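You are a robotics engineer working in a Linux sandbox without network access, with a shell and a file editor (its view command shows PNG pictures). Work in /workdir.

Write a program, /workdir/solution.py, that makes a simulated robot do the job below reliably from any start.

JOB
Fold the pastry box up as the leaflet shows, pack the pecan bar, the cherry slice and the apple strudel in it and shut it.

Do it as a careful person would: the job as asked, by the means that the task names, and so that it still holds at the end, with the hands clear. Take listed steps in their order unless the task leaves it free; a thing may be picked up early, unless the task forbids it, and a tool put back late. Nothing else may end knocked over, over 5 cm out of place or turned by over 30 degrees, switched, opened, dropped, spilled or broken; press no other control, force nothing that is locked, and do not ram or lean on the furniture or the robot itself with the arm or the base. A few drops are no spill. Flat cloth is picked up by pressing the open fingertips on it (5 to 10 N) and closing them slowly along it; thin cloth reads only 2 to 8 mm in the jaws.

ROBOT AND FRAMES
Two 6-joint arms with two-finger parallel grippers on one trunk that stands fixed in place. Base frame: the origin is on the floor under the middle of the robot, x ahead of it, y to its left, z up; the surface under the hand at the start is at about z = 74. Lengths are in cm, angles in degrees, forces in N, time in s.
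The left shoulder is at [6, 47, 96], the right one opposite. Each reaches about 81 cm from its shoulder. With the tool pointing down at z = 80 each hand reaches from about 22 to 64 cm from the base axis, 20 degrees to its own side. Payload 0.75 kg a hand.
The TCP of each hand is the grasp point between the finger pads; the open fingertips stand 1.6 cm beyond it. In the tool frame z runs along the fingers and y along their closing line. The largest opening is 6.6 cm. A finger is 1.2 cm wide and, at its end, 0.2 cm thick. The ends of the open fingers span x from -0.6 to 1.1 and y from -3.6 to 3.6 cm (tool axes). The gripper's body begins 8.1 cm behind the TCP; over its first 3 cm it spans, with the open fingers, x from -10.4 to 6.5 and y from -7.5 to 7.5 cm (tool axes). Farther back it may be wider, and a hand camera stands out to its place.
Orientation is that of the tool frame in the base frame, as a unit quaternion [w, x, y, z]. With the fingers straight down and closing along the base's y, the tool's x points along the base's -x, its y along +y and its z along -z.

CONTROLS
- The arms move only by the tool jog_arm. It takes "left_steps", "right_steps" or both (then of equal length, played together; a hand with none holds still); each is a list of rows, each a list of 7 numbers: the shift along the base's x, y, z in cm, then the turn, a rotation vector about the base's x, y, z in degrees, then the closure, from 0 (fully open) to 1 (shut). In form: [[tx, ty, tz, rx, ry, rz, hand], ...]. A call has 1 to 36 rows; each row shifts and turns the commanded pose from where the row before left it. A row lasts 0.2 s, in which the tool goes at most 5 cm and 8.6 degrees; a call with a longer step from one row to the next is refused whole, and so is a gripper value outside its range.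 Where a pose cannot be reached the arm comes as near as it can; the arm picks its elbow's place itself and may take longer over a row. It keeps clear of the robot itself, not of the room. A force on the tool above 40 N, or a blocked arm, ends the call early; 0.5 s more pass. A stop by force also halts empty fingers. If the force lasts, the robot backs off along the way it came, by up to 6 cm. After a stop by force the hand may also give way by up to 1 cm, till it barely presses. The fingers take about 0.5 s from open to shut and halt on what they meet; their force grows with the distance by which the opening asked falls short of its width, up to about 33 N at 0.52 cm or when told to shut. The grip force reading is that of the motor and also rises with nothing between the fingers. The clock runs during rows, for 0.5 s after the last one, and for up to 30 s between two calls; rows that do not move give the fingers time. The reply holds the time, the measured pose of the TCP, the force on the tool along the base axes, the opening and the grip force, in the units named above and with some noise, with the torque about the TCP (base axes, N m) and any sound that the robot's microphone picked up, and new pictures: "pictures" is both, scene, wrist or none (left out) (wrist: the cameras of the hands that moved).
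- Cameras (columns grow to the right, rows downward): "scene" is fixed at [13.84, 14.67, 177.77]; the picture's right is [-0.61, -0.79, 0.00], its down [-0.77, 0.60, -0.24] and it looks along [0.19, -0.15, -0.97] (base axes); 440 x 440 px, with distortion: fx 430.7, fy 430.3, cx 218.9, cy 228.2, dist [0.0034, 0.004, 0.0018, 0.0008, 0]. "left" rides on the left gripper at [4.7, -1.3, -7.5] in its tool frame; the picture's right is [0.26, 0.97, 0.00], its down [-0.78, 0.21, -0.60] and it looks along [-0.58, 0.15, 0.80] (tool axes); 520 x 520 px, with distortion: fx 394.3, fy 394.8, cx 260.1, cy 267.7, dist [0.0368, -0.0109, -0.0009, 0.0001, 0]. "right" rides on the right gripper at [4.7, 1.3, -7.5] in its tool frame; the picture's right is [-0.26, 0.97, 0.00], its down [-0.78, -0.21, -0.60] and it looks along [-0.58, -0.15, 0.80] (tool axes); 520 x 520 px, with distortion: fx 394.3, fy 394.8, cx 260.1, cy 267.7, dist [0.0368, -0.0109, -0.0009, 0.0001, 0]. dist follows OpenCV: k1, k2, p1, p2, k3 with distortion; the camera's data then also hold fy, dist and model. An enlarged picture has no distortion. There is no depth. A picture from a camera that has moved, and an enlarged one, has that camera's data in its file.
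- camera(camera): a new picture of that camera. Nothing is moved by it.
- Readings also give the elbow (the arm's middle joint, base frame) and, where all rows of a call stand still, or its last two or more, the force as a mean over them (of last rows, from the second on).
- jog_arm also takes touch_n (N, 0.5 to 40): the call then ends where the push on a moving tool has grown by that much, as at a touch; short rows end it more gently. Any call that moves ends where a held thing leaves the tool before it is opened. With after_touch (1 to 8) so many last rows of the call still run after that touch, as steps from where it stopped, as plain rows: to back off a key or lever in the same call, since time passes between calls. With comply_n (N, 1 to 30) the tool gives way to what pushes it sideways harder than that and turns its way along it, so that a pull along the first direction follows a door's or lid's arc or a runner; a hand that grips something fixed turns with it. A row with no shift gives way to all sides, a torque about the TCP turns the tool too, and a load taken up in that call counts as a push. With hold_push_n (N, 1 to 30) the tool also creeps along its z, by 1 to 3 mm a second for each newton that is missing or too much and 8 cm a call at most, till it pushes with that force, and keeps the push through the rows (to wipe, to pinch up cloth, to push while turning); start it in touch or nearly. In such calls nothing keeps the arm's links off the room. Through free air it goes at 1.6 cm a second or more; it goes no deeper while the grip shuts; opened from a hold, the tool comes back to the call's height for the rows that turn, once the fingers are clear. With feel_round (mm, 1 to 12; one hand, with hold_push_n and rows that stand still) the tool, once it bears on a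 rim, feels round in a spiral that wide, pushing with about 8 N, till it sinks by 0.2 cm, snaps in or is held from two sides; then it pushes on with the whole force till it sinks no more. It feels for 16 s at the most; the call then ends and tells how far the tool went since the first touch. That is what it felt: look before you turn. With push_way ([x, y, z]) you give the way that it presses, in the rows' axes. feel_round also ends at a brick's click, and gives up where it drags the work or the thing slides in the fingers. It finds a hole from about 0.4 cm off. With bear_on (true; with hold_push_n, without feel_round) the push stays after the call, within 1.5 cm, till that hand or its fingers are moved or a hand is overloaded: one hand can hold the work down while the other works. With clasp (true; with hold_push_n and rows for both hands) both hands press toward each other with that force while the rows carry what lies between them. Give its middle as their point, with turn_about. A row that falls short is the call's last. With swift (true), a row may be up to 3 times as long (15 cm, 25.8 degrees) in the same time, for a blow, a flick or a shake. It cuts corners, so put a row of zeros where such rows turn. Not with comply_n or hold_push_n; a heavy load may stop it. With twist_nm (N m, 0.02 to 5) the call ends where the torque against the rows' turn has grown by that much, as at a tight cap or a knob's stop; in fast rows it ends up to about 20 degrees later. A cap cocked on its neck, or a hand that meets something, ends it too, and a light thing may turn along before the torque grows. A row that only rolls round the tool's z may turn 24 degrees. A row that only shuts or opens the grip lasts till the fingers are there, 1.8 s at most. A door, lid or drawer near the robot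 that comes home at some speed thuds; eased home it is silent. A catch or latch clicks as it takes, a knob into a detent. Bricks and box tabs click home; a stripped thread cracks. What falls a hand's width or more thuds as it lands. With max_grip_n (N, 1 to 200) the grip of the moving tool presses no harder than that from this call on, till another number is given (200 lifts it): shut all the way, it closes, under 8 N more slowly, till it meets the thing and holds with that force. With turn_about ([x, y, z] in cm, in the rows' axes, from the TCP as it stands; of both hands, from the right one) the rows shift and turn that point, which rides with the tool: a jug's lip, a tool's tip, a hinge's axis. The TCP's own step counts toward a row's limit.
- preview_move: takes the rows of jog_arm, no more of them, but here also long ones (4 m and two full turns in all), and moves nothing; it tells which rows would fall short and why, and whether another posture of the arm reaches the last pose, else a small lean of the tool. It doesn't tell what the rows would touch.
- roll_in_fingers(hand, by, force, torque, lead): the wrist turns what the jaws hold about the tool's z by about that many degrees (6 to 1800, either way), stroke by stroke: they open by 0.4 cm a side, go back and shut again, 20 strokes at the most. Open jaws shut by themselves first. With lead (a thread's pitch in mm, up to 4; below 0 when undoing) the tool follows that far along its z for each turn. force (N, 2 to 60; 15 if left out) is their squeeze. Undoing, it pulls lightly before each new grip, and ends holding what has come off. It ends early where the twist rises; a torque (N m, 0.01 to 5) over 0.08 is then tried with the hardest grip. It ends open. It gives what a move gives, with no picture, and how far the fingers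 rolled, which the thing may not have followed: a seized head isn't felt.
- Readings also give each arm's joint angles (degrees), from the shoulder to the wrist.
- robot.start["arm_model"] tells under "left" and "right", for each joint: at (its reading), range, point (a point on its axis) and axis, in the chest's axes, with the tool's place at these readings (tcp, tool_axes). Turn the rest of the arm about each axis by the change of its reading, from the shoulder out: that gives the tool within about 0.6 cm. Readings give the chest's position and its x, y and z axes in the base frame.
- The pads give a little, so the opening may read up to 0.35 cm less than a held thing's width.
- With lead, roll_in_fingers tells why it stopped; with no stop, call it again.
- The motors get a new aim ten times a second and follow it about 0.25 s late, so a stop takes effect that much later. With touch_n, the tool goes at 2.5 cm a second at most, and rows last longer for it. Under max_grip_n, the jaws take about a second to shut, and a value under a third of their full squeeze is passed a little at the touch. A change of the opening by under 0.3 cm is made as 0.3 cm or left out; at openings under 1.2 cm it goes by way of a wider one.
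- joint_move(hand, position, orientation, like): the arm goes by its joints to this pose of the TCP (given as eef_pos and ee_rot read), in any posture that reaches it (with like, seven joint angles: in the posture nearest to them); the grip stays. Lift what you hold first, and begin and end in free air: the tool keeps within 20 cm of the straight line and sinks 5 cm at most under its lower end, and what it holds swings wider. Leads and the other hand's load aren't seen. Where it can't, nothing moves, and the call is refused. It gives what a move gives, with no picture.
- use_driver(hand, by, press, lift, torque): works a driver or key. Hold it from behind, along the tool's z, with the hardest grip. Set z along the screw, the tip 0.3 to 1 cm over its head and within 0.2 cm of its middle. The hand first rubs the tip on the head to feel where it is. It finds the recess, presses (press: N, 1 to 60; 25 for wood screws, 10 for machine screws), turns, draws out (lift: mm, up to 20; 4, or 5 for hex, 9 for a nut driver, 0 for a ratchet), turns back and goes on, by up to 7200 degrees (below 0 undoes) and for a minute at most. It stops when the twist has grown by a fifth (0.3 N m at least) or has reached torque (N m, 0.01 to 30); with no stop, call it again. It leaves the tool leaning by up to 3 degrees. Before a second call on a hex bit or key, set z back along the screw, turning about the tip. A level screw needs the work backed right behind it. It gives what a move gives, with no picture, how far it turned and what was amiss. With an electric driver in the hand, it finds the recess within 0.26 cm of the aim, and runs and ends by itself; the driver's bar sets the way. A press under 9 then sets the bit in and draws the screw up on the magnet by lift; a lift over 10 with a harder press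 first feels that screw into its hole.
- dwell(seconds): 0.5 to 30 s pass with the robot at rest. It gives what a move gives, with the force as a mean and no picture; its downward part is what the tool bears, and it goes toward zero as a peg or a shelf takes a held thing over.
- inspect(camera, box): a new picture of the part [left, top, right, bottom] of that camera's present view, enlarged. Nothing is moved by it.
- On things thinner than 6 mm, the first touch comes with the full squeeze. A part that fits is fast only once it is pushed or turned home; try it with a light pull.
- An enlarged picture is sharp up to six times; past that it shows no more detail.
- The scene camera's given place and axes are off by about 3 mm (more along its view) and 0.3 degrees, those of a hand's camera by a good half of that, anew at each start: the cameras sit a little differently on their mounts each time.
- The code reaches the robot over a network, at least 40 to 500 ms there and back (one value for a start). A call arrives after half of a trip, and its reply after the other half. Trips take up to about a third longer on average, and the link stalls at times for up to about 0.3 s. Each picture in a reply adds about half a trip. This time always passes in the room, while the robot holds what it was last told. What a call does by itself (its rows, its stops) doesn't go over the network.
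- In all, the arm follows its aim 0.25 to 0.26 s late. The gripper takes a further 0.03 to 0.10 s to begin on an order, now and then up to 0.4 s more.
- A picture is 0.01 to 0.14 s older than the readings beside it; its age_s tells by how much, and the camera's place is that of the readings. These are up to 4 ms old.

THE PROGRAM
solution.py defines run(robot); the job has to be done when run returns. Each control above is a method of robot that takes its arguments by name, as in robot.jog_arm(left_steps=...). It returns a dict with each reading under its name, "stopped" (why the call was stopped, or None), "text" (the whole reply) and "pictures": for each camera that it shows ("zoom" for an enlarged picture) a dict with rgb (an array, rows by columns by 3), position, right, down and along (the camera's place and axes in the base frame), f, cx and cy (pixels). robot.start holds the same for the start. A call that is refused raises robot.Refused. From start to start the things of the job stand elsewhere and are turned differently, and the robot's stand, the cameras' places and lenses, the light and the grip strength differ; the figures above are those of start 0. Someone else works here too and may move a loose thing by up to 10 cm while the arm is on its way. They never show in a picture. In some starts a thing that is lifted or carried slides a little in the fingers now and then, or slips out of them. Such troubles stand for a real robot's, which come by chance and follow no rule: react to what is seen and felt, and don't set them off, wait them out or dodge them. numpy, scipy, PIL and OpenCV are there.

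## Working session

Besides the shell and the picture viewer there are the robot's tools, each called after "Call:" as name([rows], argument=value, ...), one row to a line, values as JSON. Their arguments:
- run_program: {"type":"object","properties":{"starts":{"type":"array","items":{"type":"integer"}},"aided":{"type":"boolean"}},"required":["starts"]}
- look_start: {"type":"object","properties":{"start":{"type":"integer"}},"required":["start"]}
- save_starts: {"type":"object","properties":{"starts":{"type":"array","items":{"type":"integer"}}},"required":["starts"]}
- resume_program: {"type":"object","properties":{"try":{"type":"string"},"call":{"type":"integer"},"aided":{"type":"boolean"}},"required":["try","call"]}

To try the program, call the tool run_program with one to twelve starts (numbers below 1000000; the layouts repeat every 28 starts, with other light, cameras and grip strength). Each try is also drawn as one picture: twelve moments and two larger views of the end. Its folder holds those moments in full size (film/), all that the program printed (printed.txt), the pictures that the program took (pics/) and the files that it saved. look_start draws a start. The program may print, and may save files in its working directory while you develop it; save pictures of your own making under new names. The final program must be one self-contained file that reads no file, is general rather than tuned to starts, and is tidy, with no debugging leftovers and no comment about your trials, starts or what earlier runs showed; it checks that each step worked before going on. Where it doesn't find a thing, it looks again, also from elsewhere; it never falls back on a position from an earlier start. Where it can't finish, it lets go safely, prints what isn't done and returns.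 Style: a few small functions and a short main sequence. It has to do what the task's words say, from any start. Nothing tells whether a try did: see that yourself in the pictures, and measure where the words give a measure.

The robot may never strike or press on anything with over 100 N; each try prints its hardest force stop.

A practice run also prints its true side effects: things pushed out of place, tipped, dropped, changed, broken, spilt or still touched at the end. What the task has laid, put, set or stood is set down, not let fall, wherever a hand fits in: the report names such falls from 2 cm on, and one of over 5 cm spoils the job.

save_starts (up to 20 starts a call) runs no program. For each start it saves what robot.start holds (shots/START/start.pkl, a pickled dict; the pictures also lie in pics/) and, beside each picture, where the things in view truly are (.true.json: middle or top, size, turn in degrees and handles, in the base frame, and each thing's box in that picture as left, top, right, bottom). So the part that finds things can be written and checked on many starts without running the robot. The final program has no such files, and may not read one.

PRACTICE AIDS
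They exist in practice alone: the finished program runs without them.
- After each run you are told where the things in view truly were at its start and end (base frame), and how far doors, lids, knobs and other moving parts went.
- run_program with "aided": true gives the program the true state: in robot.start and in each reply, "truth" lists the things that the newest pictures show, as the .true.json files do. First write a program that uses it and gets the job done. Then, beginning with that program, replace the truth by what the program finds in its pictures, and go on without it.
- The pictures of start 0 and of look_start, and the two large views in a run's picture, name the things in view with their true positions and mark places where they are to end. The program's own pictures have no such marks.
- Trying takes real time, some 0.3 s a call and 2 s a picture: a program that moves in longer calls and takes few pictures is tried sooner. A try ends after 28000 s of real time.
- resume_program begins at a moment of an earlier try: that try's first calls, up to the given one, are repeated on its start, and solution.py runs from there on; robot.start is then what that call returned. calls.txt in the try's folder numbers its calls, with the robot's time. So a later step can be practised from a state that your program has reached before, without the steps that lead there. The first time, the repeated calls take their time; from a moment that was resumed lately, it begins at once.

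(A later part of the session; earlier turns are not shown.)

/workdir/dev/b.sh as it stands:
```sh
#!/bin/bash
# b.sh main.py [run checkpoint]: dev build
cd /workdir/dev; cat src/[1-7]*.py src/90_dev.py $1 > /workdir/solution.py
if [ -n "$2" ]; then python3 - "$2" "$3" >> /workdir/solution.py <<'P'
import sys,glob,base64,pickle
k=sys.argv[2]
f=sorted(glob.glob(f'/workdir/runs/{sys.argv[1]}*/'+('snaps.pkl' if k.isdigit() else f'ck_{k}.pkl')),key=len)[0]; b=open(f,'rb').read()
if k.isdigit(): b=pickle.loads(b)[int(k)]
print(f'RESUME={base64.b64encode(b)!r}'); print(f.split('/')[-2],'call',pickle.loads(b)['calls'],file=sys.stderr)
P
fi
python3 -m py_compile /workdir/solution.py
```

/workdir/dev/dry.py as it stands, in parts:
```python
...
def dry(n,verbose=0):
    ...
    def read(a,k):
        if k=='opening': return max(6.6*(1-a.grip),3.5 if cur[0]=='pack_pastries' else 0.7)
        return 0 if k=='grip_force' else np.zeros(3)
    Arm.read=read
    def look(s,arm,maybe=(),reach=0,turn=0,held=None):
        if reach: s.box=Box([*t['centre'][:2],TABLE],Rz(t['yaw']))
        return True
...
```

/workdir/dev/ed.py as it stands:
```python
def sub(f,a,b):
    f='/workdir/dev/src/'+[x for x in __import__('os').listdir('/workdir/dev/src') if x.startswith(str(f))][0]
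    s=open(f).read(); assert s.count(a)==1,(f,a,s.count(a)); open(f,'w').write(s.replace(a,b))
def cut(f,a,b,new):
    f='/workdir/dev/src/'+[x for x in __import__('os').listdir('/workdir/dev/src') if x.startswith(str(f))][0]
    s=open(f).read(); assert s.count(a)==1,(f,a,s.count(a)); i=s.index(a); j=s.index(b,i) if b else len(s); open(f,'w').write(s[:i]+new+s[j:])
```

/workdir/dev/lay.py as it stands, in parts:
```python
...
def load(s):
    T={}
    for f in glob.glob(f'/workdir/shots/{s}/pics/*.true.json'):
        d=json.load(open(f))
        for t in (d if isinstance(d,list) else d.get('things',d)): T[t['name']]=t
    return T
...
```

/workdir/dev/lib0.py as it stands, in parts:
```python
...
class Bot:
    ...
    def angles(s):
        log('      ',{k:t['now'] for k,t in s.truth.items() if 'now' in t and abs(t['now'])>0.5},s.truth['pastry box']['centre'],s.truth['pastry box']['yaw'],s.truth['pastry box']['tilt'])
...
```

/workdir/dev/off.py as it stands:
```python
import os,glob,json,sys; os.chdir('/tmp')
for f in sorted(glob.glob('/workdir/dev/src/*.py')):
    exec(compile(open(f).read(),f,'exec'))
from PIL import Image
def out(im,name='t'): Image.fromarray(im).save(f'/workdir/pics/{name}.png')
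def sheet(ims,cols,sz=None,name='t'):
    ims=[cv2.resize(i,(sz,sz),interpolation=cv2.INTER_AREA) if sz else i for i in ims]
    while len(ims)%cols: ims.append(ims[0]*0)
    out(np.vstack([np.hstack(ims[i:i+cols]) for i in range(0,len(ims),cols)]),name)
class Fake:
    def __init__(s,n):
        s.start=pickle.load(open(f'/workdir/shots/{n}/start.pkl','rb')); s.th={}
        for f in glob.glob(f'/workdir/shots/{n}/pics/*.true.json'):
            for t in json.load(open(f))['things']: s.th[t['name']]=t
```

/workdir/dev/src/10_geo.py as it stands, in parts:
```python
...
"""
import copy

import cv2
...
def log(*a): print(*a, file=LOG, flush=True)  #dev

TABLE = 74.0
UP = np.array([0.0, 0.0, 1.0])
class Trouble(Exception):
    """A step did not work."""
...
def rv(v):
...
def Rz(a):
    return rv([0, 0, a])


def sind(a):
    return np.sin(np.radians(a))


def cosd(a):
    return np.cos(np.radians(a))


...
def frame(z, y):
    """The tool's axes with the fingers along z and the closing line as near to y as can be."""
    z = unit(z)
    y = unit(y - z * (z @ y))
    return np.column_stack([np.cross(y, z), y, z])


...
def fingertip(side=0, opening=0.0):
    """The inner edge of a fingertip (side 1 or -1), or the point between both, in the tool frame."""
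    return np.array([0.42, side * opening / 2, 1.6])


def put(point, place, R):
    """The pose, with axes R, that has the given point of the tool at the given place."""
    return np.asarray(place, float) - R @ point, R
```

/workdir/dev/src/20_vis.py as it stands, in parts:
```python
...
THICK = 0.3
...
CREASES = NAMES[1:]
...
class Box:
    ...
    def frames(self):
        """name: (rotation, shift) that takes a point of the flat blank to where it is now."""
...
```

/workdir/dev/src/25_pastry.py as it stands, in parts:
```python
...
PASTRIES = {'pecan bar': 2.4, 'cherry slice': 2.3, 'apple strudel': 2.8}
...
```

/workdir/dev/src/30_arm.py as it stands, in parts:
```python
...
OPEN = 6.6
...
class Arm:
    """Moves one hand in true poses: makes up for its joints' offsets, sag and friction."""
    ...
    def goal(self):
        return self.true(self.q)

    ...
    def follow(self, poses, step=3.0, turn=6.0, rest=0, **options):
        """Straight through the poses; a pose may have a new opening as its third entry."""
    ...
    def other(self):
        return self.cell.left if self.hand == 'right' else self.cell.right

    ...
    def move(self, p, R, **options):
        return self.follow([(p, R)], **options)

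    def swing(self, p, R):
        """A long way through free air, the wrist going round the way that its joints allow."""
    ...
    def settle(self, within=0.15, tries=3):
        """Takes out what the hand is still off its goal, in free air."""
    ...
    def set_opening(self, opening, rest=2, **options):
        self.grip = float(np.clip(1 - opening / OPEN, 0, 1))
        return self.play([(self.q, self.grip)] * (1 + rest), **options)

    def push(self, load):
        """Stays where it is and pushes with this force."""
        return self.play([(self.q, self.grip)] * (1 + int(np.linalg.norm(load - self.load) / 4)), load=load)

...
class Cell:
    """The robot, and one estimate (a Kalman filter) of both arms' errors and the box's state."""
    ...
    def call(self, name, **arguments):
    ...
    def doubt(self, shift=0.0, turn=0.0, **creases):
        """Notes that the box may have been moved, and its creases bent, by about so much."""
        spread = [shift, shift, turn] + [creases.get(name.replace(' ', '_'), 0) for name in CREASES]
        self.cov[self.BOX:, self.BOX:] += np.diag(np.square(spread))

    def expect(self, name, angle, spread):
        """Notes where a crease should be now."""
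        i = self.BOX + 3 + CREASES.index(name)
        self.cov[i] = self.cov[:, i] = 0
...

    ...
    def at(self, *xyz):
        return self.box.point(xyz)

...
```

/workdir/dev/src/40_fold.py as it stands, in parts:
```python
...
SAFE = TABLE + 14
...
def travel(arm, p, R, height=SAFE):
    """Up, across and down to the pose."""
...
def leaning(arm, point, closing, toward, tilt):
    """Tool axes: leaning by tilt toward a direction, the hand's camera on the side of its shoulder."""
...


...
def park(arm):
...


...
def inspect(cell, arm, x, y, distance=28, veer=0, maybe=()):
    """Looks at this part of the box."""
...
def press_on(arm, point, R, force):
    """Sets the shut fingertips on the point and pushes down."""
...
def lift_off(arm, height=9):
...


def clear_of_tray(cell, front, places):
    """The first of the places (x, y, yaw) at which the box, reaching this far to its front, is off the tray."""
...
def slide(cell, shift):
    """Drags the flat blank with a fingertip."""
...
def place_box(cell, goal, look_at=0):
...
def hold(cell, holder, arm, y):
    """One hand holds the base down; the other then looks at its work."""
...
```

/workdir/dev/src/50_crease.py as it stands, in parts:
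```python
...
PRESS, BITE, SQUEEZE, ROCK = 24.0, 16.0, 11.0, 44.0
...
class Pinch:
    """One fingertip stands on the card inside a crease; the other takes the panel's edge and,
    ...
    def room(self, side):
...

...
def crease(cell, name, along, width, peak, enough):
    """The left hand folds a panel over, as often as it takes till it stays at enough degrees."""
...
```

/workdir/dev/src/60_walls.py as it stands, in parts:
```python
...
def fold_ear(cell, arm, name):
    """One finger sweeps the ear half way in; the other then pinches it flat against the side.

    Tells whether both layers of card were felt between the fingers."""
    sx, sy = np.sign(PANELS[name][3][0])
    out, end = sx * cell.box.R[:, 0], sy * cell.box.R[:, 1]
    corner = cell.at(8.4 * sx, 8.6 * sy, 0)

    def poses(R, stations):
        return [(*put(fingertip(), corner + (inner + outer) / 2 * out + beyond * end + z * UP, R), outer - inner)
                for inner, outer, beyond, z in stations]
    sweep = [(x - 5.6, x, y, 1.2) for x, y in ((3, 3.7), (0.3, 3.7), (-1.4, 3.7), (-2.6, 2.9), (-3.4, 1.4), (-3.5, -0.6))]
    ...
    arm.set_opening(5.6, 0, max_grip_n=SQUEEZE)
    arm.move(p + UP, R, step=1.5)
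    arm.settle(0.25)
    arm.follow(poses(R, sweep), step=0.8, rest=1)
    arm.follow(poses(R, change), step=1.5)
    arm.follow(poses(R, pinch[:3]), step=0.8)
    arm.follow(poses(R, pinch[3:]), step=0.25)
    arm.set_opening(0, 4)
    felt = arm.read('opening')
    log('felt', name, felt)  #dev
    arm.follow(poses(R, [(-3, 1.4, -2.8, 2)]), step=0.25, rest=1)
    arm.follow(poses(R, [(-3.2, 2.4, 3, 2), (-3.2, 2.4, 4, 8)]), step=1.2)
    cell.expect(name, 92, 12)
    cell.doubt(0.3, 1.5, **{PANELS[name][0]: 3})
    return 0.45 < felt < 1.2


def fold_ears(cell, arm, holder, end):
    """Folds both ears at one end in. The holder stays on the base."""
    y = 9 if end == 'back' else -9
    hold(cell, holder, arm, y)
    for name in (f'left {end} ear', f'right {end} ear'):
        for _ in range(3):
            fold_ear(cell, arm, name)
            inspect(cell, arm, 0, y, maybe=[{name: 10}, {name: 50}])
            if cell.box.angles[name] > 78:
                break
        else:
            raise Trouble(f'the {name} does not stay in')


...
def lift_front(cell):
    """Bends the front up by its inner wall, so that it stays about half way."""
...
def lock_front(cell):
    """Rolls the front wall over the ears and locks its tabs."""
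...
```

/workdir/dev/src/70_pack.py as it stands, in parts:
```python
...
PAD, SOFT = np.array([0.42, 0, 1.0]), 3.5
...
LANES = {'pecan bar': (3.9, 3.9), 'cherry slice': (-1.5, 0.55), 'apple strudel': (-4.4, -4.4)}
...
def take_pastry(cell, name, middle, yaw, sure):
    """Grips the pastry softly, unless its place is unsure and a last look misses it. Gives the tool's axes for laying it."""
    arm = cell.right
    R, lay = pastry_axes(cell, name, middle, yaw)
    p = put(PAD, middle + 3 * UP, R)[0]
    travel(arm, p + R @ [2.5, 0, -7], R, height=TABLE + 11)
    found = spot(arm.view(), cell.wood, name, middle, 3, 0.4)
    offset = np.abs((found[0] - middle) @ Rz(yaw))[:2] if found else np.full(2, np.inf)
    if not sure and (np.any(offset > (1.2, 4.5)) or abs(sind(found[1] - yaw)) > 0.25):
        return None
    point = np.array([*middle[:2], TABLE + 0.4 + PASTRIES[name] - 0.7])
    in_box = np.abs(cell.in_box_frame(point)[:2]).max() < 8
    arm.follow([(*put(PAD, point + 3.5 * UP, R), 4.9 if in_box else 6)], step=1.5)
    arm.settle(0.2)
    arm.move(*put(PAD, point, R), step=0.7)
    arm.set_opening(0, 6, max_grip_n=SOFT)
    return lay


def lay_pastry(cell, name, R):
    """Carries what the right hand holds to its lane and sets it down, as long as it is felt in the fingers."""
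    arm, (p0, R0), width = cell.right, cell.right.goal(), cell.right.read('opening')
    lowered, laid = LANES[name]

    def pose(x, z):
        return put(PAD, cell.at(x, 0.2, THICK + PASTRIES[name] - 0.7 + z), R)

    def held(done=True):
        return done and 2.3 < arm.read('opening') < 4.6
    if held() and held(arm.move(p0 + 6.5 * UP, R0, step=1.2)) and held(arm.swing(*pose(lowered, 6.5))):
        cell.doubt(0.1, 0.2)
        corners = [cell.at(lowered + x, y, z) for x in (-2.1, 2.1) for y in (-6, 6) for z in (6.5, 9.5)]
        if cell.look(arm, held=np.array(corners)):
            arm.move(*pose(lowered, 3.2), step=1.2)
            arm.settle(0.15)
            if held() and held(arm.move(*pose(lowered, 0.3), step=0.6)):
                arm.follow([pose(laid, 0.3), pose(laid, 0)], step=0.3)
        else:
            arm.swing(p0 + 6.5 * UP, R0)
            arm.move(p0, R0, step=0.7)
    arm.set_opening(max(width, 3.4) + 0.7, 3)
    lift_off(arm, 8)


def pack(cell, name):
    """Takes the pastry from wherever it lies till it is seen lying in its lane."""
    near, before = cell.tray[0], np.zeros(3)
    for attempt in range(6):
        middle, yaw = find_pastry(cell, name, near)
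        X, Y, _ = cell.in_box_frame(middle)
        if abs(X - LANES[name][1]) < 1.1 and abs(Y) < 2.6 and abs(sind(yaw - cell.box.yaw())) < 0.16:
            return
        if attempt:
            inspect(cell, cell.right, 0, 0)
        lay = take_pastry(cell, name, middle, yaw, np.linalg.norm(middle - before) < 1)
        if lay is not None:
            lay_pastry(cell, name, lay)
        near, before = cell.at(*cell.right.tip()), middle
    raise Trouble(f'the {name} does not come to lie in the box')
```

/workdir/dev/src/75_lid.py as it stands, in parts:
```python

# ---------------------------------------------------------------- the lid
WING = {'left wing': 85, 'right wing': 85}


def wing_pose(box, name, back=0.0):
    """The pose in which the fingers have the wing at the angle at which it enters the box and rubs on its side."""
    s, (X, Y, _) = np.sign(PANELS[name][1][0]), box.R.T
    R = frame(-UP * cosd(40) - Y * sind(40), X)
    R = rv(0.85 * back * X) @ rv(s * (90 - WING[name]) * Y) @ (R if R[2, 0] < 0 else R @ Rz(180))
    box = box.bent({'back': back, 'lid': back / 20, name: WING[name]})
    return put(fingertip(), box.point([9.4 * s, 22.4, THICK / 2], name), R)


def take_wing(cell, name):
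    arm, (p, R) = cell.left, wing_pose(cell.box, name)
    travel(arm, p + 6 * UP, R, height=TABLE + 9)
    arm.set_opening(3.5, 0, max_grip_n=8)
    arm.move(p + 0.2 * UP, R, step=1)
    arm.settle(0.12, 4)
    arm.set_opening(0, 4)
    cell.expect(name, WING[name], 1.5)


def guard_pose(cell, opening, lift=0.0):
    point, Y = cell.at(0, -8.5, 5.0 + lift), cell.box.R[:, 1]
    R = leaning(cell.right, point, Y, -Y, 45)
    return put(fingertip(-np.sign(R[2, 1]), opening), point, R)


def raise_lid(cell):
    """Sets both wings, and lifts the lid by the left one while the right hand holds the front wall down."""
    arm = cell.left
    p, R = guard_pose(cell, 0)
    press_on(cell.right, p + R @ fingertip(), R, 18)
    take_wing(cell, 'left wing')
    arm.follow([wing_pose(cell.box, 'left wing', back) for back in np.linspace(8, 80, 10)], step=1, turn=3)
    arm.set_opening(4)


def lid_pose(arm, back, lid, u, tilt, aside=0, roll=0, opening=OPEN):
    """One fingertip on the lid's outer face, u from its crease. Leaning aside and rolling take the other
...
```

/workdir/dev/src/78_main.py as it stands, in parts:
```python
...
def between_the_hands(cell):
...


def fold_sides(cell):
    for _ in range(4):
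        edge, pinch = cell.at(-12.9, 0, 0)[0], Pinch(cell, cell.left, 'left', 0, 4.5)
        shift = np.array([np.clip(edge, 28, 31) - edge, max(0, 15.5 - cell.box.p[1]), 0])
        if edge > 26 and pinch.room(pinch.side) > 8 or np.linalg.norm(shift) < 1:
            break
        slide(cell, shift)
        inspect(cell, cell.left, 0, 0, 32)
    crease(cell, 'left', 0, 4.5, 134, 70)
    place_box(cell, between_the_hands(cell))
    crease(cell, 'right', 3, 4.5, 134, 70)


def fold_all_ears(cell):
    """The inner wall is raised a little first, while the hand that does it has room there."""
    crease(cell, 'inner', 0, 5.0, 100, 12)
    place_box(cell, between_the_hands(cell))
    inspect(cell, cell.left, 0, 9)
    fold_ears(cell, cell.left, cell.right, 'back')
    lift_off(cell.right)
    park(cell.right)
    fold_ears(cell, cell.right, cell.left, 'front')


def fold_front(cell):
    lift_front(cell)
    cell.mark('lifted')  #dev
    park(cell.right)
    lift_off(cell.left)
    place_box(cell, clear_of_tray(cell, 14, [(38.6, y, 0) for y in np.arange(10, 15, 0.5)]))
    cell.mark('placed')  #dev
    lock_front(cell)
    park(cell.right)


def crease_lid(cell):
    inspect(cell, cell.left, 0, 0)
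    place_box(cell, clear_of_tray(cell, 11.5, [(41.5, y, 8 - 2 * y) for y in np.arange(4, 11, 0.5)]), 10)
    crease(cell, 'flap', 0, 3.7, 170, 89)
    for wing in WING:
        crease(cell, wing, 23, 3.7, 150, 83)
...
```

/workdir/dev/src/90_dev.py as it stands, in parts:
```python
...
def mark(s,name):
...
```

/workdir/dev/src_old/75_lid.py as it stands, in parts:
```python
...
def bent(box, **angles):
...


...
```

```bash
cd /workdir/dev; cp -r src /workdir/dev/src_089; python3 - <<'E'
from ed import *
open('src/75_lid.py','w').write('''

# ---------------------------------------------------------------- the lid
# The arguments of lid_pose: till the back wall stands, round the lid's edge, and till both wings are in.
UPRIGHT = ((8, 0, 20, 58), (16, 0, 12, 58), (40, 5, 11, 58), (52, 14, 10, 56), (60, 24, 9, 54), (66, 28, 5, 52),
           (72, 30, 3.5, 50), (80, 32, 3.5, 48))
ROUND = ((4, 45), (4, 43, 15, 11), (4, 41, 22, 19, 5.9), (4, 40, 24, 26, 5.1))
WINGS_IN = ((40, 4.2, 36, 24, 29, 5.1), (50, 4.5, 36, 24, 30, 5.1), (60, 5, 36, 23, 30, 5.1), (64, 6, 38, 14, 18, 5.8),
            (68, 7.5, 42, 0, 0, 5), (74, 9, 45, 0, 0, 2))


def wing_pose(box, back=0.0):
    """The pose in which the fingers have the left wing at the angle at which it enters the box and rubs on its side."""
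    X, Y, _ = box.R.T
    R = frame(-UP * cosd(40) - Y * sind(40), X)
    R = rv(0.85 * back * X) @ rv(-5 * Y) @ (R if R[2, 0] < 0 else R @ Rz(180))
    box = box.bent({'back': back, 'lid': back / 20, 'left wing': 85})
    return put(fingertip(), box.point([-9.4, 22.4, THICK / 2], 'left wing'), R)


def raise_lid(cell):
    """Bends the lid up by its left wing, so that a finger fits under it."""
    arm, (p, R) = cell.left, wing_pose(cell.box)
    travel(arm, p + 6 * UP, R, height=TABLE + 9)
    arm.set_opening(3.5, 0, max_grip_n=8)
    arm.move(p + 0.2 * UP, R, step=1)
    arm.settle(0.12, 4)
    arm.set_opening(0, 4)
    if not 0.1 < arm.read('opening') < 0.7:
        raise Trouble('the left wing is not between the fingers')
    arm.follow([wing_pose(cell.box, back) for back in np.linspace(8, 80, 10)], step=1, turn=3)
    arm.set_opening(4)
    lift_off(arm, 4)


def guard_pose(cell, opening):
    """The right hand's lower fingertip on the front wall; the upper one guides the flap in as it opens."""
    point, Y = cell.at(0, -8.5, 5), cell.box.R[:, 1]
    R = leaning(cell.right, point, Y, -Y, 45)
    return put(fingertip(-np.sign(R[2, 1]), opening), point, R)


def lid_pose(arm, back, lid, u, tilt, aside=0, roll=0, opening=OPEN):
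    """One fingertip on the lid's outer face, u from its crease. Leaning aside and rolling take the other
    round the lid's edge to the right wing."""
    box = arm.cell.box.bent({'back': back, 'lid': lid})
    X, along = box.R[:, 0], box.frames()['lid'][0][:, 1]
    R = rv(-aside * along) @ rv(-tilt * X) @ leaning(arm, box.p, X, -X, 0) @ Rz(roll)
    return *put(fingertip(-np.sign(R[:, 1] @ X), opening), box.point([3.8, 13.4 + u, -0.35], 'lid'), R), opening


def push_lid(arm, lid, *hand):
    """Pushes the lid on to this angle, the harder the more the hand lags."""
    pose = lid_pose(arm, 91, lid, *hand)
    inward = arm.cell.box.R @ [0, -cosd(lid), -sind(lid)]
    for force in range(3, 16, 3):
        arm.follow([pose], step=0.5, turn=3, load=force * inward)
        if (pose[0] - arm.pose()[0]) @ inward < 0.5:
            return
    raise Trouble('the lid is stuck')


def shut_lid(cell):
    """The right hand holds the box; the left one pushes the lid over and holds the springy right wing in."""
    arm, guard, Y = cell.left, cell.right, cell.box.R[:, 1]
    back, lid = cell.box.angles['back'], cell.box.angles['lid']
    p, R = guard_pose(cell, 0)
    press_on(guard, p + R @ fingertip(), R, 18)
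    if back < 10:
        raise_lid(cell)
        cell.mark('raised')  #dev
    if lid < 42:
        poses = [lid_pose(arm, *station) for station in UPRIGHT] + [lid_pose(arm, 91, 25, *hand) for hand in ROUND]
    else:
        poses = [lid_pose(arm, back, lid, *hand) for hand in ROUND] + [lid_pose(arm, 85, 40, 2.5, *ROUND[-1][1:])]
    travel(arm, poses[0][0] + 15 * UP + 3 * Y, poses[0][1], height=arm.goal()[0][2])
    arm.set_opening(OPEN, 0, max_grip_n=SQUEEZE)
    arm.follow(poses[:-3], step=1.2, turn=3)
    arm.follow(poses[-3:], step=0.5, turn=3, load=-3 * Y)
    for station in WINGS_IN:
        push_lid(arm, *station)
    guard.follow([(*guard_pose(cell, 1.2), 1.2)], step=0.2, rest=2)
    push_lid(arm, 82, 10.5, 45, 0, 0, 0.2)
    guard.push(np.zeros(3))
    guard.move(guard.goal()[0] + 8 * (UP - Y), guard.goal()[1])
    arm.follow([lid_pose(arm, 90, 90, 12, 45, 0, 0, 0.2)], step=0.3, rest=3, load=-10 * UP)
    lift_off(arm, 14)


def is_shut(cell):
    """Looks with each hand at how the lid stands."""
    ajar = [{'back': back, 'lid': lid} for back, lid in ((0, 0), (16, 0), (35, 28), (52, 54), (88, 72), (90, 91))]
    for arm, y, distance in ((cell.left, 8, 34), (cell.right, 0, 30)):
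        inspect(cell, arm, 0, y, distance, maybe=ajar)
        park(arm)
    return cell.box.angles['back'] > 83 and cell.box.angles['back'] + cell.box.angles['lid'] > 175
''')
cut(70,'def lay_pastry','def pack(','''def lay_pastry(cell, name, R):
    """Carries what the right hand holds to its lane and sets it down, or else takes it back to where it lay."""
    arm, (p0, R0), width = cell.right, cell.right.goal(), cell.right.read('opening')
    lowered, laid = LANES[name]

    def pose(x, z):
        return put(PAD, cell.at(x, 0.2, THICK + PASTRIES[name] - 0.7 + z), R)

    def held(done=True):
        return done and 2.3 < arm.read('opening') < 4.6
    if held() and held(arm.move(p0 + 6.5 * UP, R0, step=1.2)):
        cell.doubt(0.1, 0.2)
        corners = [cell.at(lowered + x, y, z) for x in (-2.1, 2.1) for y in (-6, 6) for z in (6.5, 9.5)]
        if held(arm.swing(*pose(lowered, 6.5))) and cell.look(arm, held=np.array(corners)):
            arm.move(*pose(lowered, 3.2), step=1.2)
            arm.settle(0.15)
            if held() and held(arm.move(*pose(lowered, 0.3), step=0.6)):
                arm.follow([pose(laid, 0.3), pose(laid, 0)], step=0.3)
        elif held():
            arm.swing(p0 + 6.5 * UP, R0)
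            arm.move(p0, R0, step=0.7)
    arm.set_opening(max(width, 3.4) + 0.7, 3)
    lift_off(arm, 8)


''')
sub(60,'''    y = 9 if end == 'back' else -9
    hold(cell, holder, arm, y)
    for name in (f'left {end} ear', f'right {end} ear'):
        for _ in range(3):
            fold_ear(cell, arm, name)
            inspect(cell, arm, 0, y, maybe=[{name: 10}, {name: 50}])
            if cell.box.angles[name] > 78:
                break
        else:
            raise Trouble(f'the {name} does not stay in')
''','''    y = 9 if end == 'back' else -9
    hold(cell, holder, arm, y)
    for name in (f'left {end} ear', f'right {end} ear'):
        for _ in range(3):
            if cell.box.angles[name] < 78:
                fold_ear(cell, arm, name)
                inspect(cell, arm, 0, y, maybe=[{name: 10}, {name: 50}])
        if cell.box.angles[name] < 78:
            raise Trouble(f'the {name} does not stay in')
''')
sub(60,'''    """One finger sweeps the ear half way in; the other then pinches it flat against the side.

    Tells whether both layers of card were felt between the fingers."""''','''    """One finger sweeps the ear half way in; the other then pinches it flat against the side."""''')
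sub(60,'''    felt = arm.read('opening')
    log('felt', name, felt)  #dev
''','''    log('felt', name, arm.read('opening'))  #dev
''')
sub(60,'''    return 0.45 < felt < 1.2
''','')
cut(78,'def fold_sides','','''def fold_sides(cell):
    """The blank is first slid to where the left hand reaches its left edge."""
    for _ in range(4):
        edge, pinch = cell.at(-12.9, 0, 0)[0], Pinch(cell, cell.left, 'left', 0, 4.5)
        shift = np.array([np.clip(edge, 28, 31) - edge, max(0, 15.5 - cell.box.p[1]), 0])
        if edge > 26 and pinch.room(pinch.side) > 8 or np.linalg.norm(shift) < 1 or pinch.angle > 70:
            break
        slide(cell, shift)
        inspect(cell, cell.left, 0, 0, 32)
    crease(cell, 'left', 0, 4.5, 134, 70)
    place_box(cell, between_the_hands(cell))
    crease(cell, 'right', 3, 4.5, 134, 70)


def fold_all_ears(cell):
    """The inner wall is raised a little first, while the hand that does it has room there."""
    crease(cell, 'inner', 0, 5.0, 100, 12)
    place_box(cell, between_the_hands(cell))
    inspect(cell, cell.left, 0, 9)
    fold_ears(cell, cell.left, cell.right, 'back')
    lift_off(cell.right)
    park(cell.right)
    fold_ears(cell, cell.right, cell.left, 'front')


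def fold_front(cell):
    if cell.box.angles['front'] < 20:
        lift_front(cell)
        cell.mark('lifted')  #dev
        park(cell.right)
        lift_off(cell.left)
    place_box(cell, clear_of_tray(cell, 14, [(38.6, y, 0) for y in np.arange(10, 15, 0.5)]))
    cell.mark('placed')  #dev
    if cell.box.angles['top'] < 78:
        lock_front(cell)
    park(cell.right)


def crease_lid(cell):
    """The flap and the left wing are to stand upright; the right wing is left springy, to hold the lid shut."""
    inspect(cell, cell.left, 0, 0)
    place_box(cell, clear_of_tray(cell, 11.5, [(41.2, y, 8 - 2 * y) for y in np.arange(4, 11, 0.5)]), 10)
    crease(cell, 'flap', 0, 3.7, 170, 89)
    crease(cell, 'left wing', 23, 3.7, 152, 84)
    crease(cell, 'right wing', 23, 3.7, 116, 59)
    park(cell.left)


def pack_pastries(cell):
    inspect(cell, cell.right, 0, 0)
    for name in LANES:
        pack(cell, name)
    park(cell.right)


def shut_box(cell):
    if not is_shut(cell):
        shut_lid(cell)
        cell.doubt(0.5, 2)
        for name in ('back', 'lid', 'flap', 'left wing', 'right wing'):
            cell.expect(name, 90, 5)
        park(cell.right)
        if not is_shut(cell):
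            raise Trouble('the lid does not stay shut')


# Each step with what it is for and the creases that it bends.
STEPS = ((get_bearings, 'finding the blank and the pastries', ()),
         (fold_sides, 'folding the sides up', ('left', 'right')),
         (fold_all_ears, 'folding the ears in', ('inner', *[name for name in CREASES if 'ear' in name])),
         (fold_front, 'locking the front wall', ('front', 'top', 'inner')),
         (crease_lid, "folding the lid's flap and wings", ('flap', 'left wing', 'right wing')),
         (pack_pastries, 'packing the pastries', ()),
         (shut_box, 'shutting the lid', ('back', 'lid', 'right wing')))


def let_go(cell):
    """Draws both hands back from the work, the one that holds it down last, and takes them aside."""
    for arm in sorted((cell.left, cell.right), key=lambda arm: -arm.load[2]):
        p, R = arm.goal()
        with contextlib.suppress(Trouble):
            if p[2] < SAFE:
                arm.push(np.zeros(3))
                arm.set_opening(min(OPEN, arm.read('opening') + 1.5))
                arm.move(p - 5 * R[:, 2], R, step=1)
        with contextlib.suppress(Trouble):
            park(arm)


def take_stock(cell, creases):
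    """After a trouble, looks anew at where the box is and how these creases stand."""
    cell.doubt(1, 4, **{name.replace(' ', '_'): 8 for name in creases})
    for arm in (cell.left, cell.right):
        inspect(cell, arm, 0, 4, 36, maybe=[{name: angle} for name in creases for angle in (5, 50, 90)])
        park(arm)


def attempt(cell, step, creases):
    """Does a step, going at it again after a trouble. Gives the last trouble if it cannot be done."""
    trouble = None
    for _ in range(3):
        try:
            if trouble and cell.tray:
                take_stock(cell, creases)
            return step(cell)
        except Trouble as error:
            trouble = error
            log('==== TROUBLE', cell.calls, error, traceback.format_exc()[-500:].replace('\\n', '|'))  #dev
            let_go(cell)
    return trouble


def run(robot):
    cell = Cell(robot)
    for i, (step, _, creases) in enumerate(STEPS):
        trouble = attempt(cell, step, creases)
        if trouble:
            print(f'Stopped, since {trouble}. Not done:', '; '.join(what for _, what, _ in STEPS[i:]) + '.')
            return
    print('The box is folded, packed and shut.')
''')
sub(10,'import copy\n','import contextlib\nimport copy\n')
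sub(60,'''    arm = cell.right
    for _ in range(3):
        above, low,''','''    arm = cell.right
    if not cell.left.load.any():
        hold(cell, cell.left, arm, -9)
    for _ in range(3):
        above, low,''')
E
cat > mall.py <<'E'
def main(cell):
    cell.verbose=1
    for i,(step,_,creases) in enumerate(STEPS):
        if i<getattr(cell,'stage',0): continue
        trouble=attempt(cell,step,creases)
        if trouble: log('==== GAVE UP',trouble); break
        cell.stage=i+1; cell.mark(step.__name__)
    cell.call('dwell',seconds=10); cell.call('camera',camera='scene')
E
cat > m1.py <<'E'
def main(cell):
    cell.verbose=1
    global wing_pose
    wp=wing_pose; rl=raise_lid
    def raise2(cell):
        arm=cell.left; so=arm.set_opening
        def so2(o,*a,**k):
            if o==4:
                arm.set_opening=so; so(0.9,2); p,R=arm.goal(); arm.move(p+0.9*cell.box.R[:,0],R,step=0.3); arm.set_opening=so
            return so(o,*a,**k)
        arm.set_opening=so2; rl(cell)
    globals()['raise_lid']=raise2
    park(cell.right)
    log('==== RESULT',attempt(cell,*STEPS[-1][::2]))
E
sed -n 40,80p dry.py
```

```text
    def fold(s,peak,gap):
        CUR[0]=s.name
        s.arm.follow([s.pose(1,OPEN,6),s.pose(1,OPEN),s.pose(-3,OPEN),s.pose(ROCK,4),s.pose(ROCK,OPEN),s.pose(8,OPEN),s.pose(8,OPEN,6)],turn=6)
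        return 26 if s.name=='inner' else 75 if s.name in('left','right') else 92 if s.name=='flap' else 85
    Pinch.fold=fold
    G=globals(); G['spot']=lambda v,w,name,centre,reach,least=0:P[name]; G['tints']=lambda v:0; c.wood=0
    lp=ORIG['lay_pastry']
    def lay_p(cell,name,R): lp(cell,name,R); P[name]=(cell.at(LANES[name][1],0,1.6),cell.box.yaw())
    G['lay_pastry']=lay_p
    tip0=ORIG['tip']; Arm.tip=lambda a: tip0(a)-(UP*2 if cur[0]=='fold_front' and a.hand=='right' else 0)
    def pt(cell): cell.clicks+=0; ORIG['press_tabs'](cell); return True
    G['press_tabs']=pt
    places=[]; cy=ORIG['carry']
    def car(cell,goal):
        b=cell.box; mid,yaw=P['cherry slice']; worst=99; out=np.array([(x,y,0) for x in np.arange(-8,8.1,2) for y in ([-18.7] if b.angles['front']<20 else [-12.3] if b.angles['front']<80 else [-9.1])])
        g=np.array([-9,3,0.])
        for u in np.linspace(0,1,11):
            R=Rz(b.yaw()+u*(goal.yaw()-b.yaw())); p=(1-u)*(b.p+b.R@g)+u*(goal.p+goal.R@g)-R@g
            worst=min(worst,(np.abs((out@R.T+p-mid)@Rz(yaw))[:,:2]-[12,8]).max(1).min())
        cy(cell,goal); places.append(f'({goal.p[0]:.0f},{goal.p[1]:.1f},{goal.yaw():.0f}|{worst:.1f})')
    G['carry']=car
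    err=''
    for step in STEPS:
        cur[0]=step.__name__
        try: step(c)
        except Trouble as e: err=f'!!{cur[0]}: {e} '+','.join(fr.name for fr in traceback.extract_tb(e.__traceback__))[4:]; break
    print(n,*places,' '.join(f'{k[0]}:{k[1]}={v:.1f}' for k,v in stat.items() if v<{'lee':6,'stand':.5,'tray':.6}[k[0]]),err)
CUR=['']; V=len(sys.argv)==2
ORIG={'lay_pastry':lay_pastry,'tip':Arm.tip,'press_tabs':press_tabs,'carry':carry}
A0=dict(Arm.__dict__)
for n in map(int,sys.argv[1:]) if sys.argv[1:] else range(28):
    Arm.read,Arm.read_joints=A0['read'],A0['read_joints']; dry(n)
```

```bash
cd /workdir/dev; python3 - <<'E'
from ed import *
cut(70,'def lay_pastry','def pack(','''def holds_pastry(arm):
    return 2.3 < arm.read('opening') < 4.6


def carry_to_lane(cell, name, R):
    """Carries the pastry over its lane, looks at the box and sets it down. Tells whether it got there."""
    arm, (p0, R0), (lowered, laid) = cell.right, cell.right.goal(), LANES[name]

    def pose(x, z):
        return put(PAD, cell.at(x, 0.2, THICK + PASTRIES[name] - 0.7 + z), R)
    if not (holds_pastry(arm) and arm.move(p0 + 6.5 * UP, R0, step=1.2) and holds_pastry(arm)):
        return False
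    cell.doubt(0.1, 0.2)
    corners = np.array([cell.at(lowered + x, y, z) for x in (-2.1, 2.1) for y in (-6, 6) for z in (6.5, 9.5)])
    if not (arm.swing(*pose(lowered, 6.5)) and holds_pastry(arm) and cell.look(arm, held=corners)):
        return False
    arm.move(*pose(lowered, 3.2), step=1.2)
    arm.settle(0.15)
    return holds_pastry(arm) and arm.move(*pose(lowered, 0.3), step=0.6) and holds_pastry(arm) \\
        and arm.follow([pose(laid, 0.3), pose(laid, 0)], step=0.3)


def lay_pastry(cell, name, R):
    """Sets what the right hand holds down in its lane, or else where it lay."""
    arm, (p0, R0), width, there = cell.right, cell.right.goal(), cell.right.read('opening'), False
    with contextlib.suppress(Trouble):
        there = carry_to_lane(cell, name, R)
    if not there and holds_pastry(arm):
        travel(arm, p0 + 2 * UP, R0, height=p0[2] + 6.5)
        arm.move(p0, R0, step=0.7)
    arm.set_opening(max(width, 3.4) + 0.7, 3)
    lift_off(arm, 8)


''')
sub(75,'''    press_on(guard, p + R @ fingertip(), R, 18)
    if back < 10:
''','''    press_on(guard, p + R @ fingertip(), R, 18)
    inspect(cell, arm, 0, 20, 36)
    if np.linalg.norm(guard.pose()[0] - guard_pose(cell, 0)[0]) > 1.2:
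        raise Trouble('the box cannot be held down')
    if back < 10:
''')
cut(75,'def is_shut','','''def is_shut(cell):
    """Looks with each hand at how the lid stands."""
    for arm, y in ((cell.left, 8), (cell.right, 0)):
        park(arm.other())
        inspect(cell, arm, 0, y, 36, maybe=AJAR)
    return cell.box.angles['back'] > 83 and cell.box.angles['back'] + cell.box.angles['lid'] > 175
''')
sub(75,'''# The arguments of lid_pose''','''AJAR = [{'back': back, 'lid': lid, 'right wing': 88 if lid > 60 else 65}
        for back, lid in ((0, 0), (16, 0), (35, 28), (52, 54), (88, 72), (90, 91))]
# The arguments of lid_pose''')
cut(78,'def shut_box','def let_go','''def shut_box(cell):
    if not is_shut(cell):
        shut_lid(cell)
        cell.doubt(0.5, 2)
        for name in ('back', 'lid', 'flap', 'left wing', 'right wing'):
            cell.expect(name, 90, 5)
        if not is_shut(cell):
            raise Trouble('the lid does not stay shut')
    park(cell.right)


def any_of(*creases):
    return [{name: angle} for name in creases for angle in (5, 50, 90)]


# Each step, what it is for, and how the creases may stand after a trouble in it.
STEPS = ((get_bearings, 'finding the blank and the pastries', []),
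         (fold_sides, 'folding the sides up', any_of('left', 'right')),
         (fold_all_ears, 'folding the ears in', any_of(*[name for name in CREASES if 'ear' in name])),
         (fold_front, 'locking the front wall', [{'front': 88, 'top': 30, 'inner': 110}, {'front': 50, 'top': 15, 'inner': 50}]),
         (crease_lid, "folding the lid's flap and wings", any_of('flap', 'left wing', 'right wing')),
         (pack_pastries, 'packing the pastries', []),
         (shut_box, 'shutting the lid', AJAR))


''')
cut(78,'def let_go','def attempt','''def let_go(cell):
    """Draws both hands back from the work, the one that holds it down last, and takes them aside."""
    for arm in sorted((cell.left, cell.right), key=lambda arm: -arm.load[2]):
        with contextlib.suppress(Trouble):
            arm.push(np.zeros(3))
            arm.set_opening(min(OPEN, arm.read('opening') + 1.5))
            p, R = arm.goal()
            arm.move(p - 5 * R[:, 2], R, step=1)
        with contextlib.suppress(Trouble):
            park(arm)


def take_stock(cell, maybe):
    """Looks anew at where the box is and how its creases stand."""
    cell.doubt(1, 4, **{name.replace(' ', '_'): 8 for angles in maybe for name in angles})
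    for arm in (cell.left, cell.right):
        inspect(cell, arm, 0, 4, 36, maybe=maybe)
        park(arm)


''')
sub(78,'def attempt(cell, step, creases)','def attempt(cell, step, maybe)')
sub(78,'take_stock(cell, creases)','take_stock(cell, maybe)')
sub(78,'''(step, _, creases) in enumerate(STEPS):
        trouble = attempt(cell, step, creases)''','''(step, _, maybe) in enumerate(STEPS):
        trouble = attempt(cell, step, maybe)''')
sub(78,'''        pack(cell, name)
    park(cell.right)
''','''        pack(cell, name)
''')
sub(75,'''    press_on(guard, p + R @ fingertip(), R, 18)
''','''    press_on(guard, p + R @ fingertip(), R, 18)
''')
s=open('dry.py').read()
s=s.replace("for step in STEPS:","for step,_,_ in STEPS:").replace("        return 0 if k=='grip_force'","        return 0 if k=='grip_force'").replace("3.5 if cur[0]=='pack_pastries' else 0.7","3.5 if cur[0]=='pack_pastries' else 0.25 if cur[0]=='shut_box' else 0.7").replace("else 85\n","else 86 if s.name=='left wing' else 64\n")
open('dry.py','w').write(s)
E
time python3 dry.py 2>&1 | cut -c1-200; ./b.sh m1.py 083_start2 pack_pastries
```

```text
0 (39,14.5,-11|5.5) (39,10.0,0|7.6) (41,4.0,0|4.3)  
1 (39,16.0,-11|3.7) (39,10.0,0|5.2) (41,4.5,-1|2.7)  
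2 (39,14.5,-11|7.3) (39,10.0,0|10.6) (41,4.0,0|8.6)  
3 (39,14.5,-11|17.5) (39,10.0,0|17.7) (41,4.0,0|13.8)  
4 (39,14.5,-11|11.6) (39,10.0,0|14.5) (41,4.0,0|11.5)  
5 (39,14.5,-11|17.2) (39,10.0,0|19.4) (41,4.0,0|16.1)  
6 (39,16.5,-11|4.7) (39,10.0,0|5.2) (41,5.0,-2|2.7)  
7 (39,14.5,-11|7.1) (39,10.0,0|12.0) (41,4.0,0|8.3) lee:take_pastry=5.1 
8 (39,14.5,-11|3.0) (39,10.0,0|4.7) (41,4.0,0|2.6)  
9 (39,14.5,-11|5.7) (39,10.0,0|7.4) (41,4.0,0|5.8)  
10 (39,14.5,-11|14.2) (39,10.0,0|15.2) (41,4.0,0|13.8)  
11 (39,14.5,-11|6.4) (39,10.0,0|8.3) (41,4.0,0|6.1)  
12 (39,19.5,-11|1.6) (39,12.5,0|1.7) (41,9.0,-10|2.4) lee:creaseright wing=3.7 lee:fold_earinner=5.0 tray:lift_front=0.5 
13 (39,19.5,-11|1.8) (39,13.0,0|2.1) (41,9.0,-10|2.3) lee:creaseright wing=3.7 lee:fold_earinner=5.0 
14 (39,14.5,-11|3.7) (39,10.0,0|5.6) (41,4.0,0|3.6)  
15 (39,14.5,-11|8.3) (39,10.0,0|9.7) (41,4.0,0|6.1)  
16 (39,14.5,-11|9.9) (39,10.0,0|11.3) (41,4.0,0|7.5)  
17 (39,14.5,-11|11.9) (39,10.0,0|15.0) (41,4.0,0|11.3)  
18 (39,14.5,-11|6.5) (39,10.0,0|8.8) (41,4.0,0|5.5)  
19 (39,20.5,-11|0.7) (39,13.5,0|1.7) (41,9.5,-11|2.3) lee:creaseright wing=2.8 lee:fold_earinner=3.4 tray:lift_front=-0.2 
20 (39,14.5,-11|11.9) (39,10.0,0|13.9) (41,4.0,0|11.9)  
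21 (39,14.5,-11|3.3) (39,10.0,0|5.2) (41,4.0,0|3.0)  
22 (39,14.5,-11|5.9) (39,10.0,0|6.8) (41,4.0,0|4.8)  
23 (39,14.5,-11|10.0) (39,10.0,0|11.7) (41,4.0,0|9.9)  
24 (39,14.5,-11|8.5) (39,10.0,0|9.8) (41,4.0,0|6.1)  
25 (39,15.5,-11|3.7) (39,10.0,0|5.8) (41,4.0,0|3.0)  
26 (39,14.5,-11|11.0) (39,10.0,0|12.2) (41,4.0,0|9.8)  
27 (39,14.5,-11|23.9) (39,10.0,0|25.1) (41,4.0,0|23.6)  
real	0m53.951s
user	0m52.844s
sys	0m0.322s
083_start2 call 823
```

Call:
resume_program(try="083_start2", call=823, aided=true)

```text
start 2: the program ran to its end; ended at 1608 s after 16 calls; force stops 0; side effects: bake box roll is still touched; picture: runs/090_start2/film.png
truly, at the start (base frame, cm): pastry box middle [39.3, 11.8, 74.1], turned -11.0 degrees; pecan bar middle [43.8, -25.0, 75.6], turned 165.0 degrees; pastry box inside top [39.3, 11.9, 74.3], turned -11.0 degrees; cherry slice middle [36.6, -23.2, 75.5], turned 165.0 degrees; apple strudel middle [29.5, -21.4, 75.8], turned 163.0 degrees; baking tray middle [36.6, -23.2, 74.5], turned 166.0 degrees; pastry box left front ear middle [26.7, 2.6, 74.1], turned to -0.0 degrees (shut 90.0, open 0.0); pastry box left side middle [28.8, 13.8, 74.1], turned to 0.0 degrees (shut 90.0, open 0.0); pastry box front wall middle [37.2, 0.8, 74.1], turned to -0.0 degrees (shut 90.0, open 0.0); pastry box wall top middle [36.7, -1.7, 74.1], turned to -0.0 degrees (shut 90.0, open 0.0); pastry box inner wall middle [36.2, -4.2, 74.1], turned to -0.0 degrees (shut 90.0, open 0.0); pastry box left back ear middle [31.0, 24.7, 74.1], turned to 0.0 degrees (shut 90.0, open 0.0); pastry box right front ear middle [47.6, -1.5, 74.1], turned to -0.0 degrees (shut 90.0, open 0.0); pastry box back wall middle [41.4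, 22.7, 74.1], turned to -0.0 degrees (shut 90.0, open 0.0); pastry box right side middle [49.8, 9.7, 74.1], turned to 0.0 degrees (shut 90.0, open 0.0); pastry box right back ear middle [51.9, 20.7, 74.1], turned to 0.0 degrees (shut 90.0, open 0.0)
truly, at the end (base frame, cm): pastry box middle [41.9, 2.4, 74.1], turned 2.0 degrees; pecan bar middle [46.3, 3.0, 75.5], turned 1.0 degrees; pastry box inside top [41.9, 2.6, 74.3], turned 2.0 degrees; cherry slice middle [41.8, 3.3, 75.3], turned 2.0 degrees; apple strudel middle [37.2, 2.2, 75.7], turned -179.0 degrees; pastry box wall top middle [42.2, -6.1, 78.7], turned to 83.9 degrees (shut 90.0, open 0.0); pastry box front wall middle [42.2, -6.4, 76.4], turned to 90.4 degrees (shut 90.0, open 0.0); pastry box inner wall middle [42.2, -5.7, 76.5], turned to 95.1 degrees (shut 90.0, open 0.0); pastry box left lid wing middle [33.2, 24.3, 75.9], turned to 88.6 degrees (shut 90.0, open 0.0); pastry box right side middle [50.3, 2.7, 76.4], turned to 88.9 degrees (shut 90.0, open 0.0); pastry box left side middle [33.5, 2.2, 76.4], turned to 88.9 degrees (shut 90.0, open 0.0); pastry box lid middle [41.2, 24.3, 74.1], turned to -0.0 degrees (shut 90.0, open 0.0); pastry box lid flap middle [40.9, 32.5, 76.0], turned to 93.5 degrees (shut 90.0, open 0.0); baking tray middle [36.6, -23.2, 74.5], turned 166.0 degrees; pastry box left back ear middle [35.7, 10.6, 76.4], turned to 93.8 degrees (shut 90.0, open 0.0); pastry box back wall middle [41.5, 13.6, 74.1], turned to -0.0 degrees (shut 90.0, open 0.0)
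truly, parts that move: pastry box left front ear turns from 90 (shut) to 0 (open) degrees: -0 at the start, -0 to 90.8 on the way, 90.8 at the end; pastry box left side turns from 90 (shut) to 0 (open) degrees: 0 at the start, 0 to 88.9 on the way, 88.9 at the end; pastry box front wall turns from 90 (shut) to 0 (open) degrees: -0 at the start, -0 to 90.4 on the way, 90.4 at the end; pastry box wall top turns from 90 (shut) to 0 (open) degrees: -0 at the start, -0 to 84 on the way, 83.9 at the end; pastry box inner wall turns from 90 (shut) to 0 (open) degrees: -0 at the start, -0 to 95.1 on the way, 95.1 at the end; pastry box left back ear turns from 90 (shut) to 0 (open) degrees: 0 at the start, 0 to 93.8 on the way, 93.8 at the end; pastry box right front ear turns from 90 (shut) to 0 (open) degrees: -0 at the start, -0 to -0 on the way, -0 at the end; pastry box back wall turns from 90 (shut) to 0 (open) degrees: -0 at the start, -0 to -0 on the way, -0 at the end
```

```bash
cd /workdir/runs; cat 090_start2/log.txt | grep -E "lid=|back=|look|====|LW|RW" | sed -E 's/(top|inner)=[-0-9]+±[0-9]+\([0-9]+\) ?//g; s/step \[[^]]*\]//' | cut -c1-150
```

```text
824r -12.7,-36.4,26.6 e0.3,-0.1,0.2 F6,4,1 w6.60/0  front=89.4 top=84.0 inner=95.1 flap=93.5 left=88.8 LFE=89.6 LBE=93.8 LW=88.6 right=88.8 RFE=89.6 R
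827   look59 q=0.63 271 [80, 80, 79, 73]  err [ 0.   0.  -0.4] 
830   look60 q=0.55 212 [117, 148, 149, 147]  err [ 0.1 -0.1 -0.1] 
838   look61 q=0.65 222 [220, 222, 222, 221]  err [ 0.1 -0.  -0.1] LFE=89±1(90)
==== end call 839 t 1607.6 front=90.4 top=83.9 inner=95.1 flap=93.5 left=88.9 LFE=90.8 LBE=93.8 LW=88.6 right=88.9 RFE=89.6 RBE=93.3 RW=86.3 @41.9,2.4
```

```bash
cd /workdir/runs; tail -14 090_start2/log.txt | cut -c1-200
```

```text
  File "solution.py", line 625, in swing
    return self.play(path)
           ~~~~~~~~~^^^^^^
  File "solution.py", line 583, in play
    reply = self.cell.call('jog_arm', **{self.hand + '_steps': rows[start:start + 36]}, pictures='none', **options)
  File "solution.py", line 695, in call
    self.calls += 1; self.take_truth(); self.snap()  #dev
                                        ~~~~~~~~~^^
  File "solution.py", line 1656, in snap
    SNAPS[s.calls]=pickle.dumps(snapshot(s))
                   ~~~~~~~~~~~~^^^^^^^^^^^^^
AttributeError: Can't get local object 'main.<locals>.raise2.<locals>.so2'

==== end call 839 t 1607.6 front=90.4 top=83.9 inner=95.1 flap=93.5 left=88.9 LFE=90.8 LBE=93.8 LW=88.6 right=88.9 RFE=89.6 RBE=93.3 RW=86.3 @41.9,2.4,2
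```

```bash
cd /workdir/dev; cat > m1.py <<'E'
def main(cell):
    cell.verbose=1
    so=Arm.set_opening
    def so2(arm,o,*a,**k):
        if o==4:
            so(arm,0.9,2); p,R=arm.goal(); arm.move(p+1.0*cell.box.R[:,0],R,step=0.3)
        return so(arm,o,*a,**k)
    Arm.set_opening=so2
    log('==== RESULT',attempt(cell,*STEPS[-1][::2]))
E
./b.sh m1.py 083_start2 pack_pastries
```

```text
083_start2 call 823
```

Call:
resume_program(try="083_start2", call=823, aided=true)

```text
start 2: the program ran to its end; ended at 1975 s after 162 calls; force stops 0; side effects: none; picture: runs/091_start2/film.png
truly, at the start (base frame, cm): pastry box middle [39.3, 11.8, 74.1], turned -11.0 degrees; pecan bar middle [43.8, -25.0, 75.6], turned 165.0 degrees; pastry box inside top [39.3, 11.9, 74.3], turned -11.0 degrees; cherry slice middle [36.6, -23.2, 75.5], turned 165.0 degrees; apple strudel middle [29.5, -21.4, 75.8], turned 163.0 degrees; baking tray middle [36.6, -23.2, 74.5], turned 166.0 degrees; pastry box left front ear middle [26.7, 2.6, 74.1], turned to -0.0 degrees (shut 90.0, open 0.0); pastry box left side middle [28.8, 13.8, 74.1], turned to 0.0 degrees (shut 90.0, open 0.0); pastry box front wall middle [37.2, 0.8, 74.1], turned to -0.0 degrees (shut 90.0, open 0.0); pastry box wall top middle [36.7, -1.7, 74.1], turned to -0.0 degrees (shut 90.0, open 0.0); pastry box inner wall middle [36.2, -4.2, 74.1], turned to -0.0 degrees (shut 90.0, open 0.0); pastry box left back ear middle [31.0, 24.7, 74.1], turned to 0.0 degrees (shut 90.0, open 0.0); pastry box right front ear middle [47.6, -1.5, 74.1], turned to -0.0 degrees (shut 90.0, open 0.0); pastry box back wall middle [41.4, 22.7, 74.1], turned to -0.0 degrees (shut 90.0, open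 0.0); pastry box right side middle [49.8, 9.7, 74.1], turned to 0.0 degrees (shut 90.0, open 0.0); pastry box right back ear middle [51.9, 20.7, 74.1], turned to 0.0 degrees (shut 90.0, open 0.0)
truly, at the end (base frame, cm): pastry box inside top [42.2, 2.7, 74.3], turned 2.0 degrees; baking tray middle [36.6, -23.2, 74.5], turned 166.0 degrees; pastry box back wall middle [41.9, 11.5, 76.4], turned to 90.5 degrees (shut 90.0, open 0.0); pastry box wall top middle [42.4, -6.0, 78.7], turned to 83.8 degrees (shut 90.0, open 0.0); pastry box front wall middle [42.4, -6.4, 76.4], turned to 89.4 degrees (shut 90.0, open 0.0); pastry box inner wall middle [42.4, -5.6, 76.5], turned to 95.3 degrees (shut 90.0, open 0.0); pastry box left lid wing middle [34.1, 2.6, 76.6], turned to 87.6 degrees (shut 90.0, open 0.0); pastry box left side middle [33.7, 2.3, 76.4], turned to 89.4 degrees (shut 90.0, open 0.0); pastry box lid middle [42.1, 3.0, 78.3], turned to 91.8 degrees (shut 90.0, open 0.0); pastry box lid flap middle [42.4, -5.2, 76.2], turned to 93.5 degrees (shut 90.0, open 0.0); pastry box right lid wing middle [50.2, 3.0, 76.6], turned to 87.6 degrees (shut 90.0, open 0.0)
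truly, parts that move: pastry box left front ear turns from 90 (shut) to 0 (open) degrees: -0 at the start, -0 to 90.9 on the way, 89.6 at the end; pastry box left side turns from 90 (shut) to 0 (open) degrees: 0 at the start, 0 to 89.5 on the way, 89.4 at the end; pastry box front wall turns from 90 (shut) to 0 (open) degrees: -0 at the start, -0 to 90.6 on the way, 89.4 at the end; pastry box wall top turns from 90 (shut) to 0 (open) degrees: -0 at the start, -0 to 84 on the way, 83.8 at the end; pastry box inner wall turns from 90 (shut) to 0 (open) degrees: -0 at the start, -0 to 95.3 on the way, 95.3 at the end; pastry box left back ear turns from 90 (shut) to 0 (open) degrees: 0 at the start, 0 to 93.8 on the way, 90 at the end; pastry box right front ear turns from 90 (shut) to 0 (open) degrees: -0 at the start, -0 to -0 on the way, -0 at the end; pastry box back wall turns from 90 (shut) to 0 (open) degrees: -0 at the start, -0 to 90.8 on the way, 90.5 at the end
```

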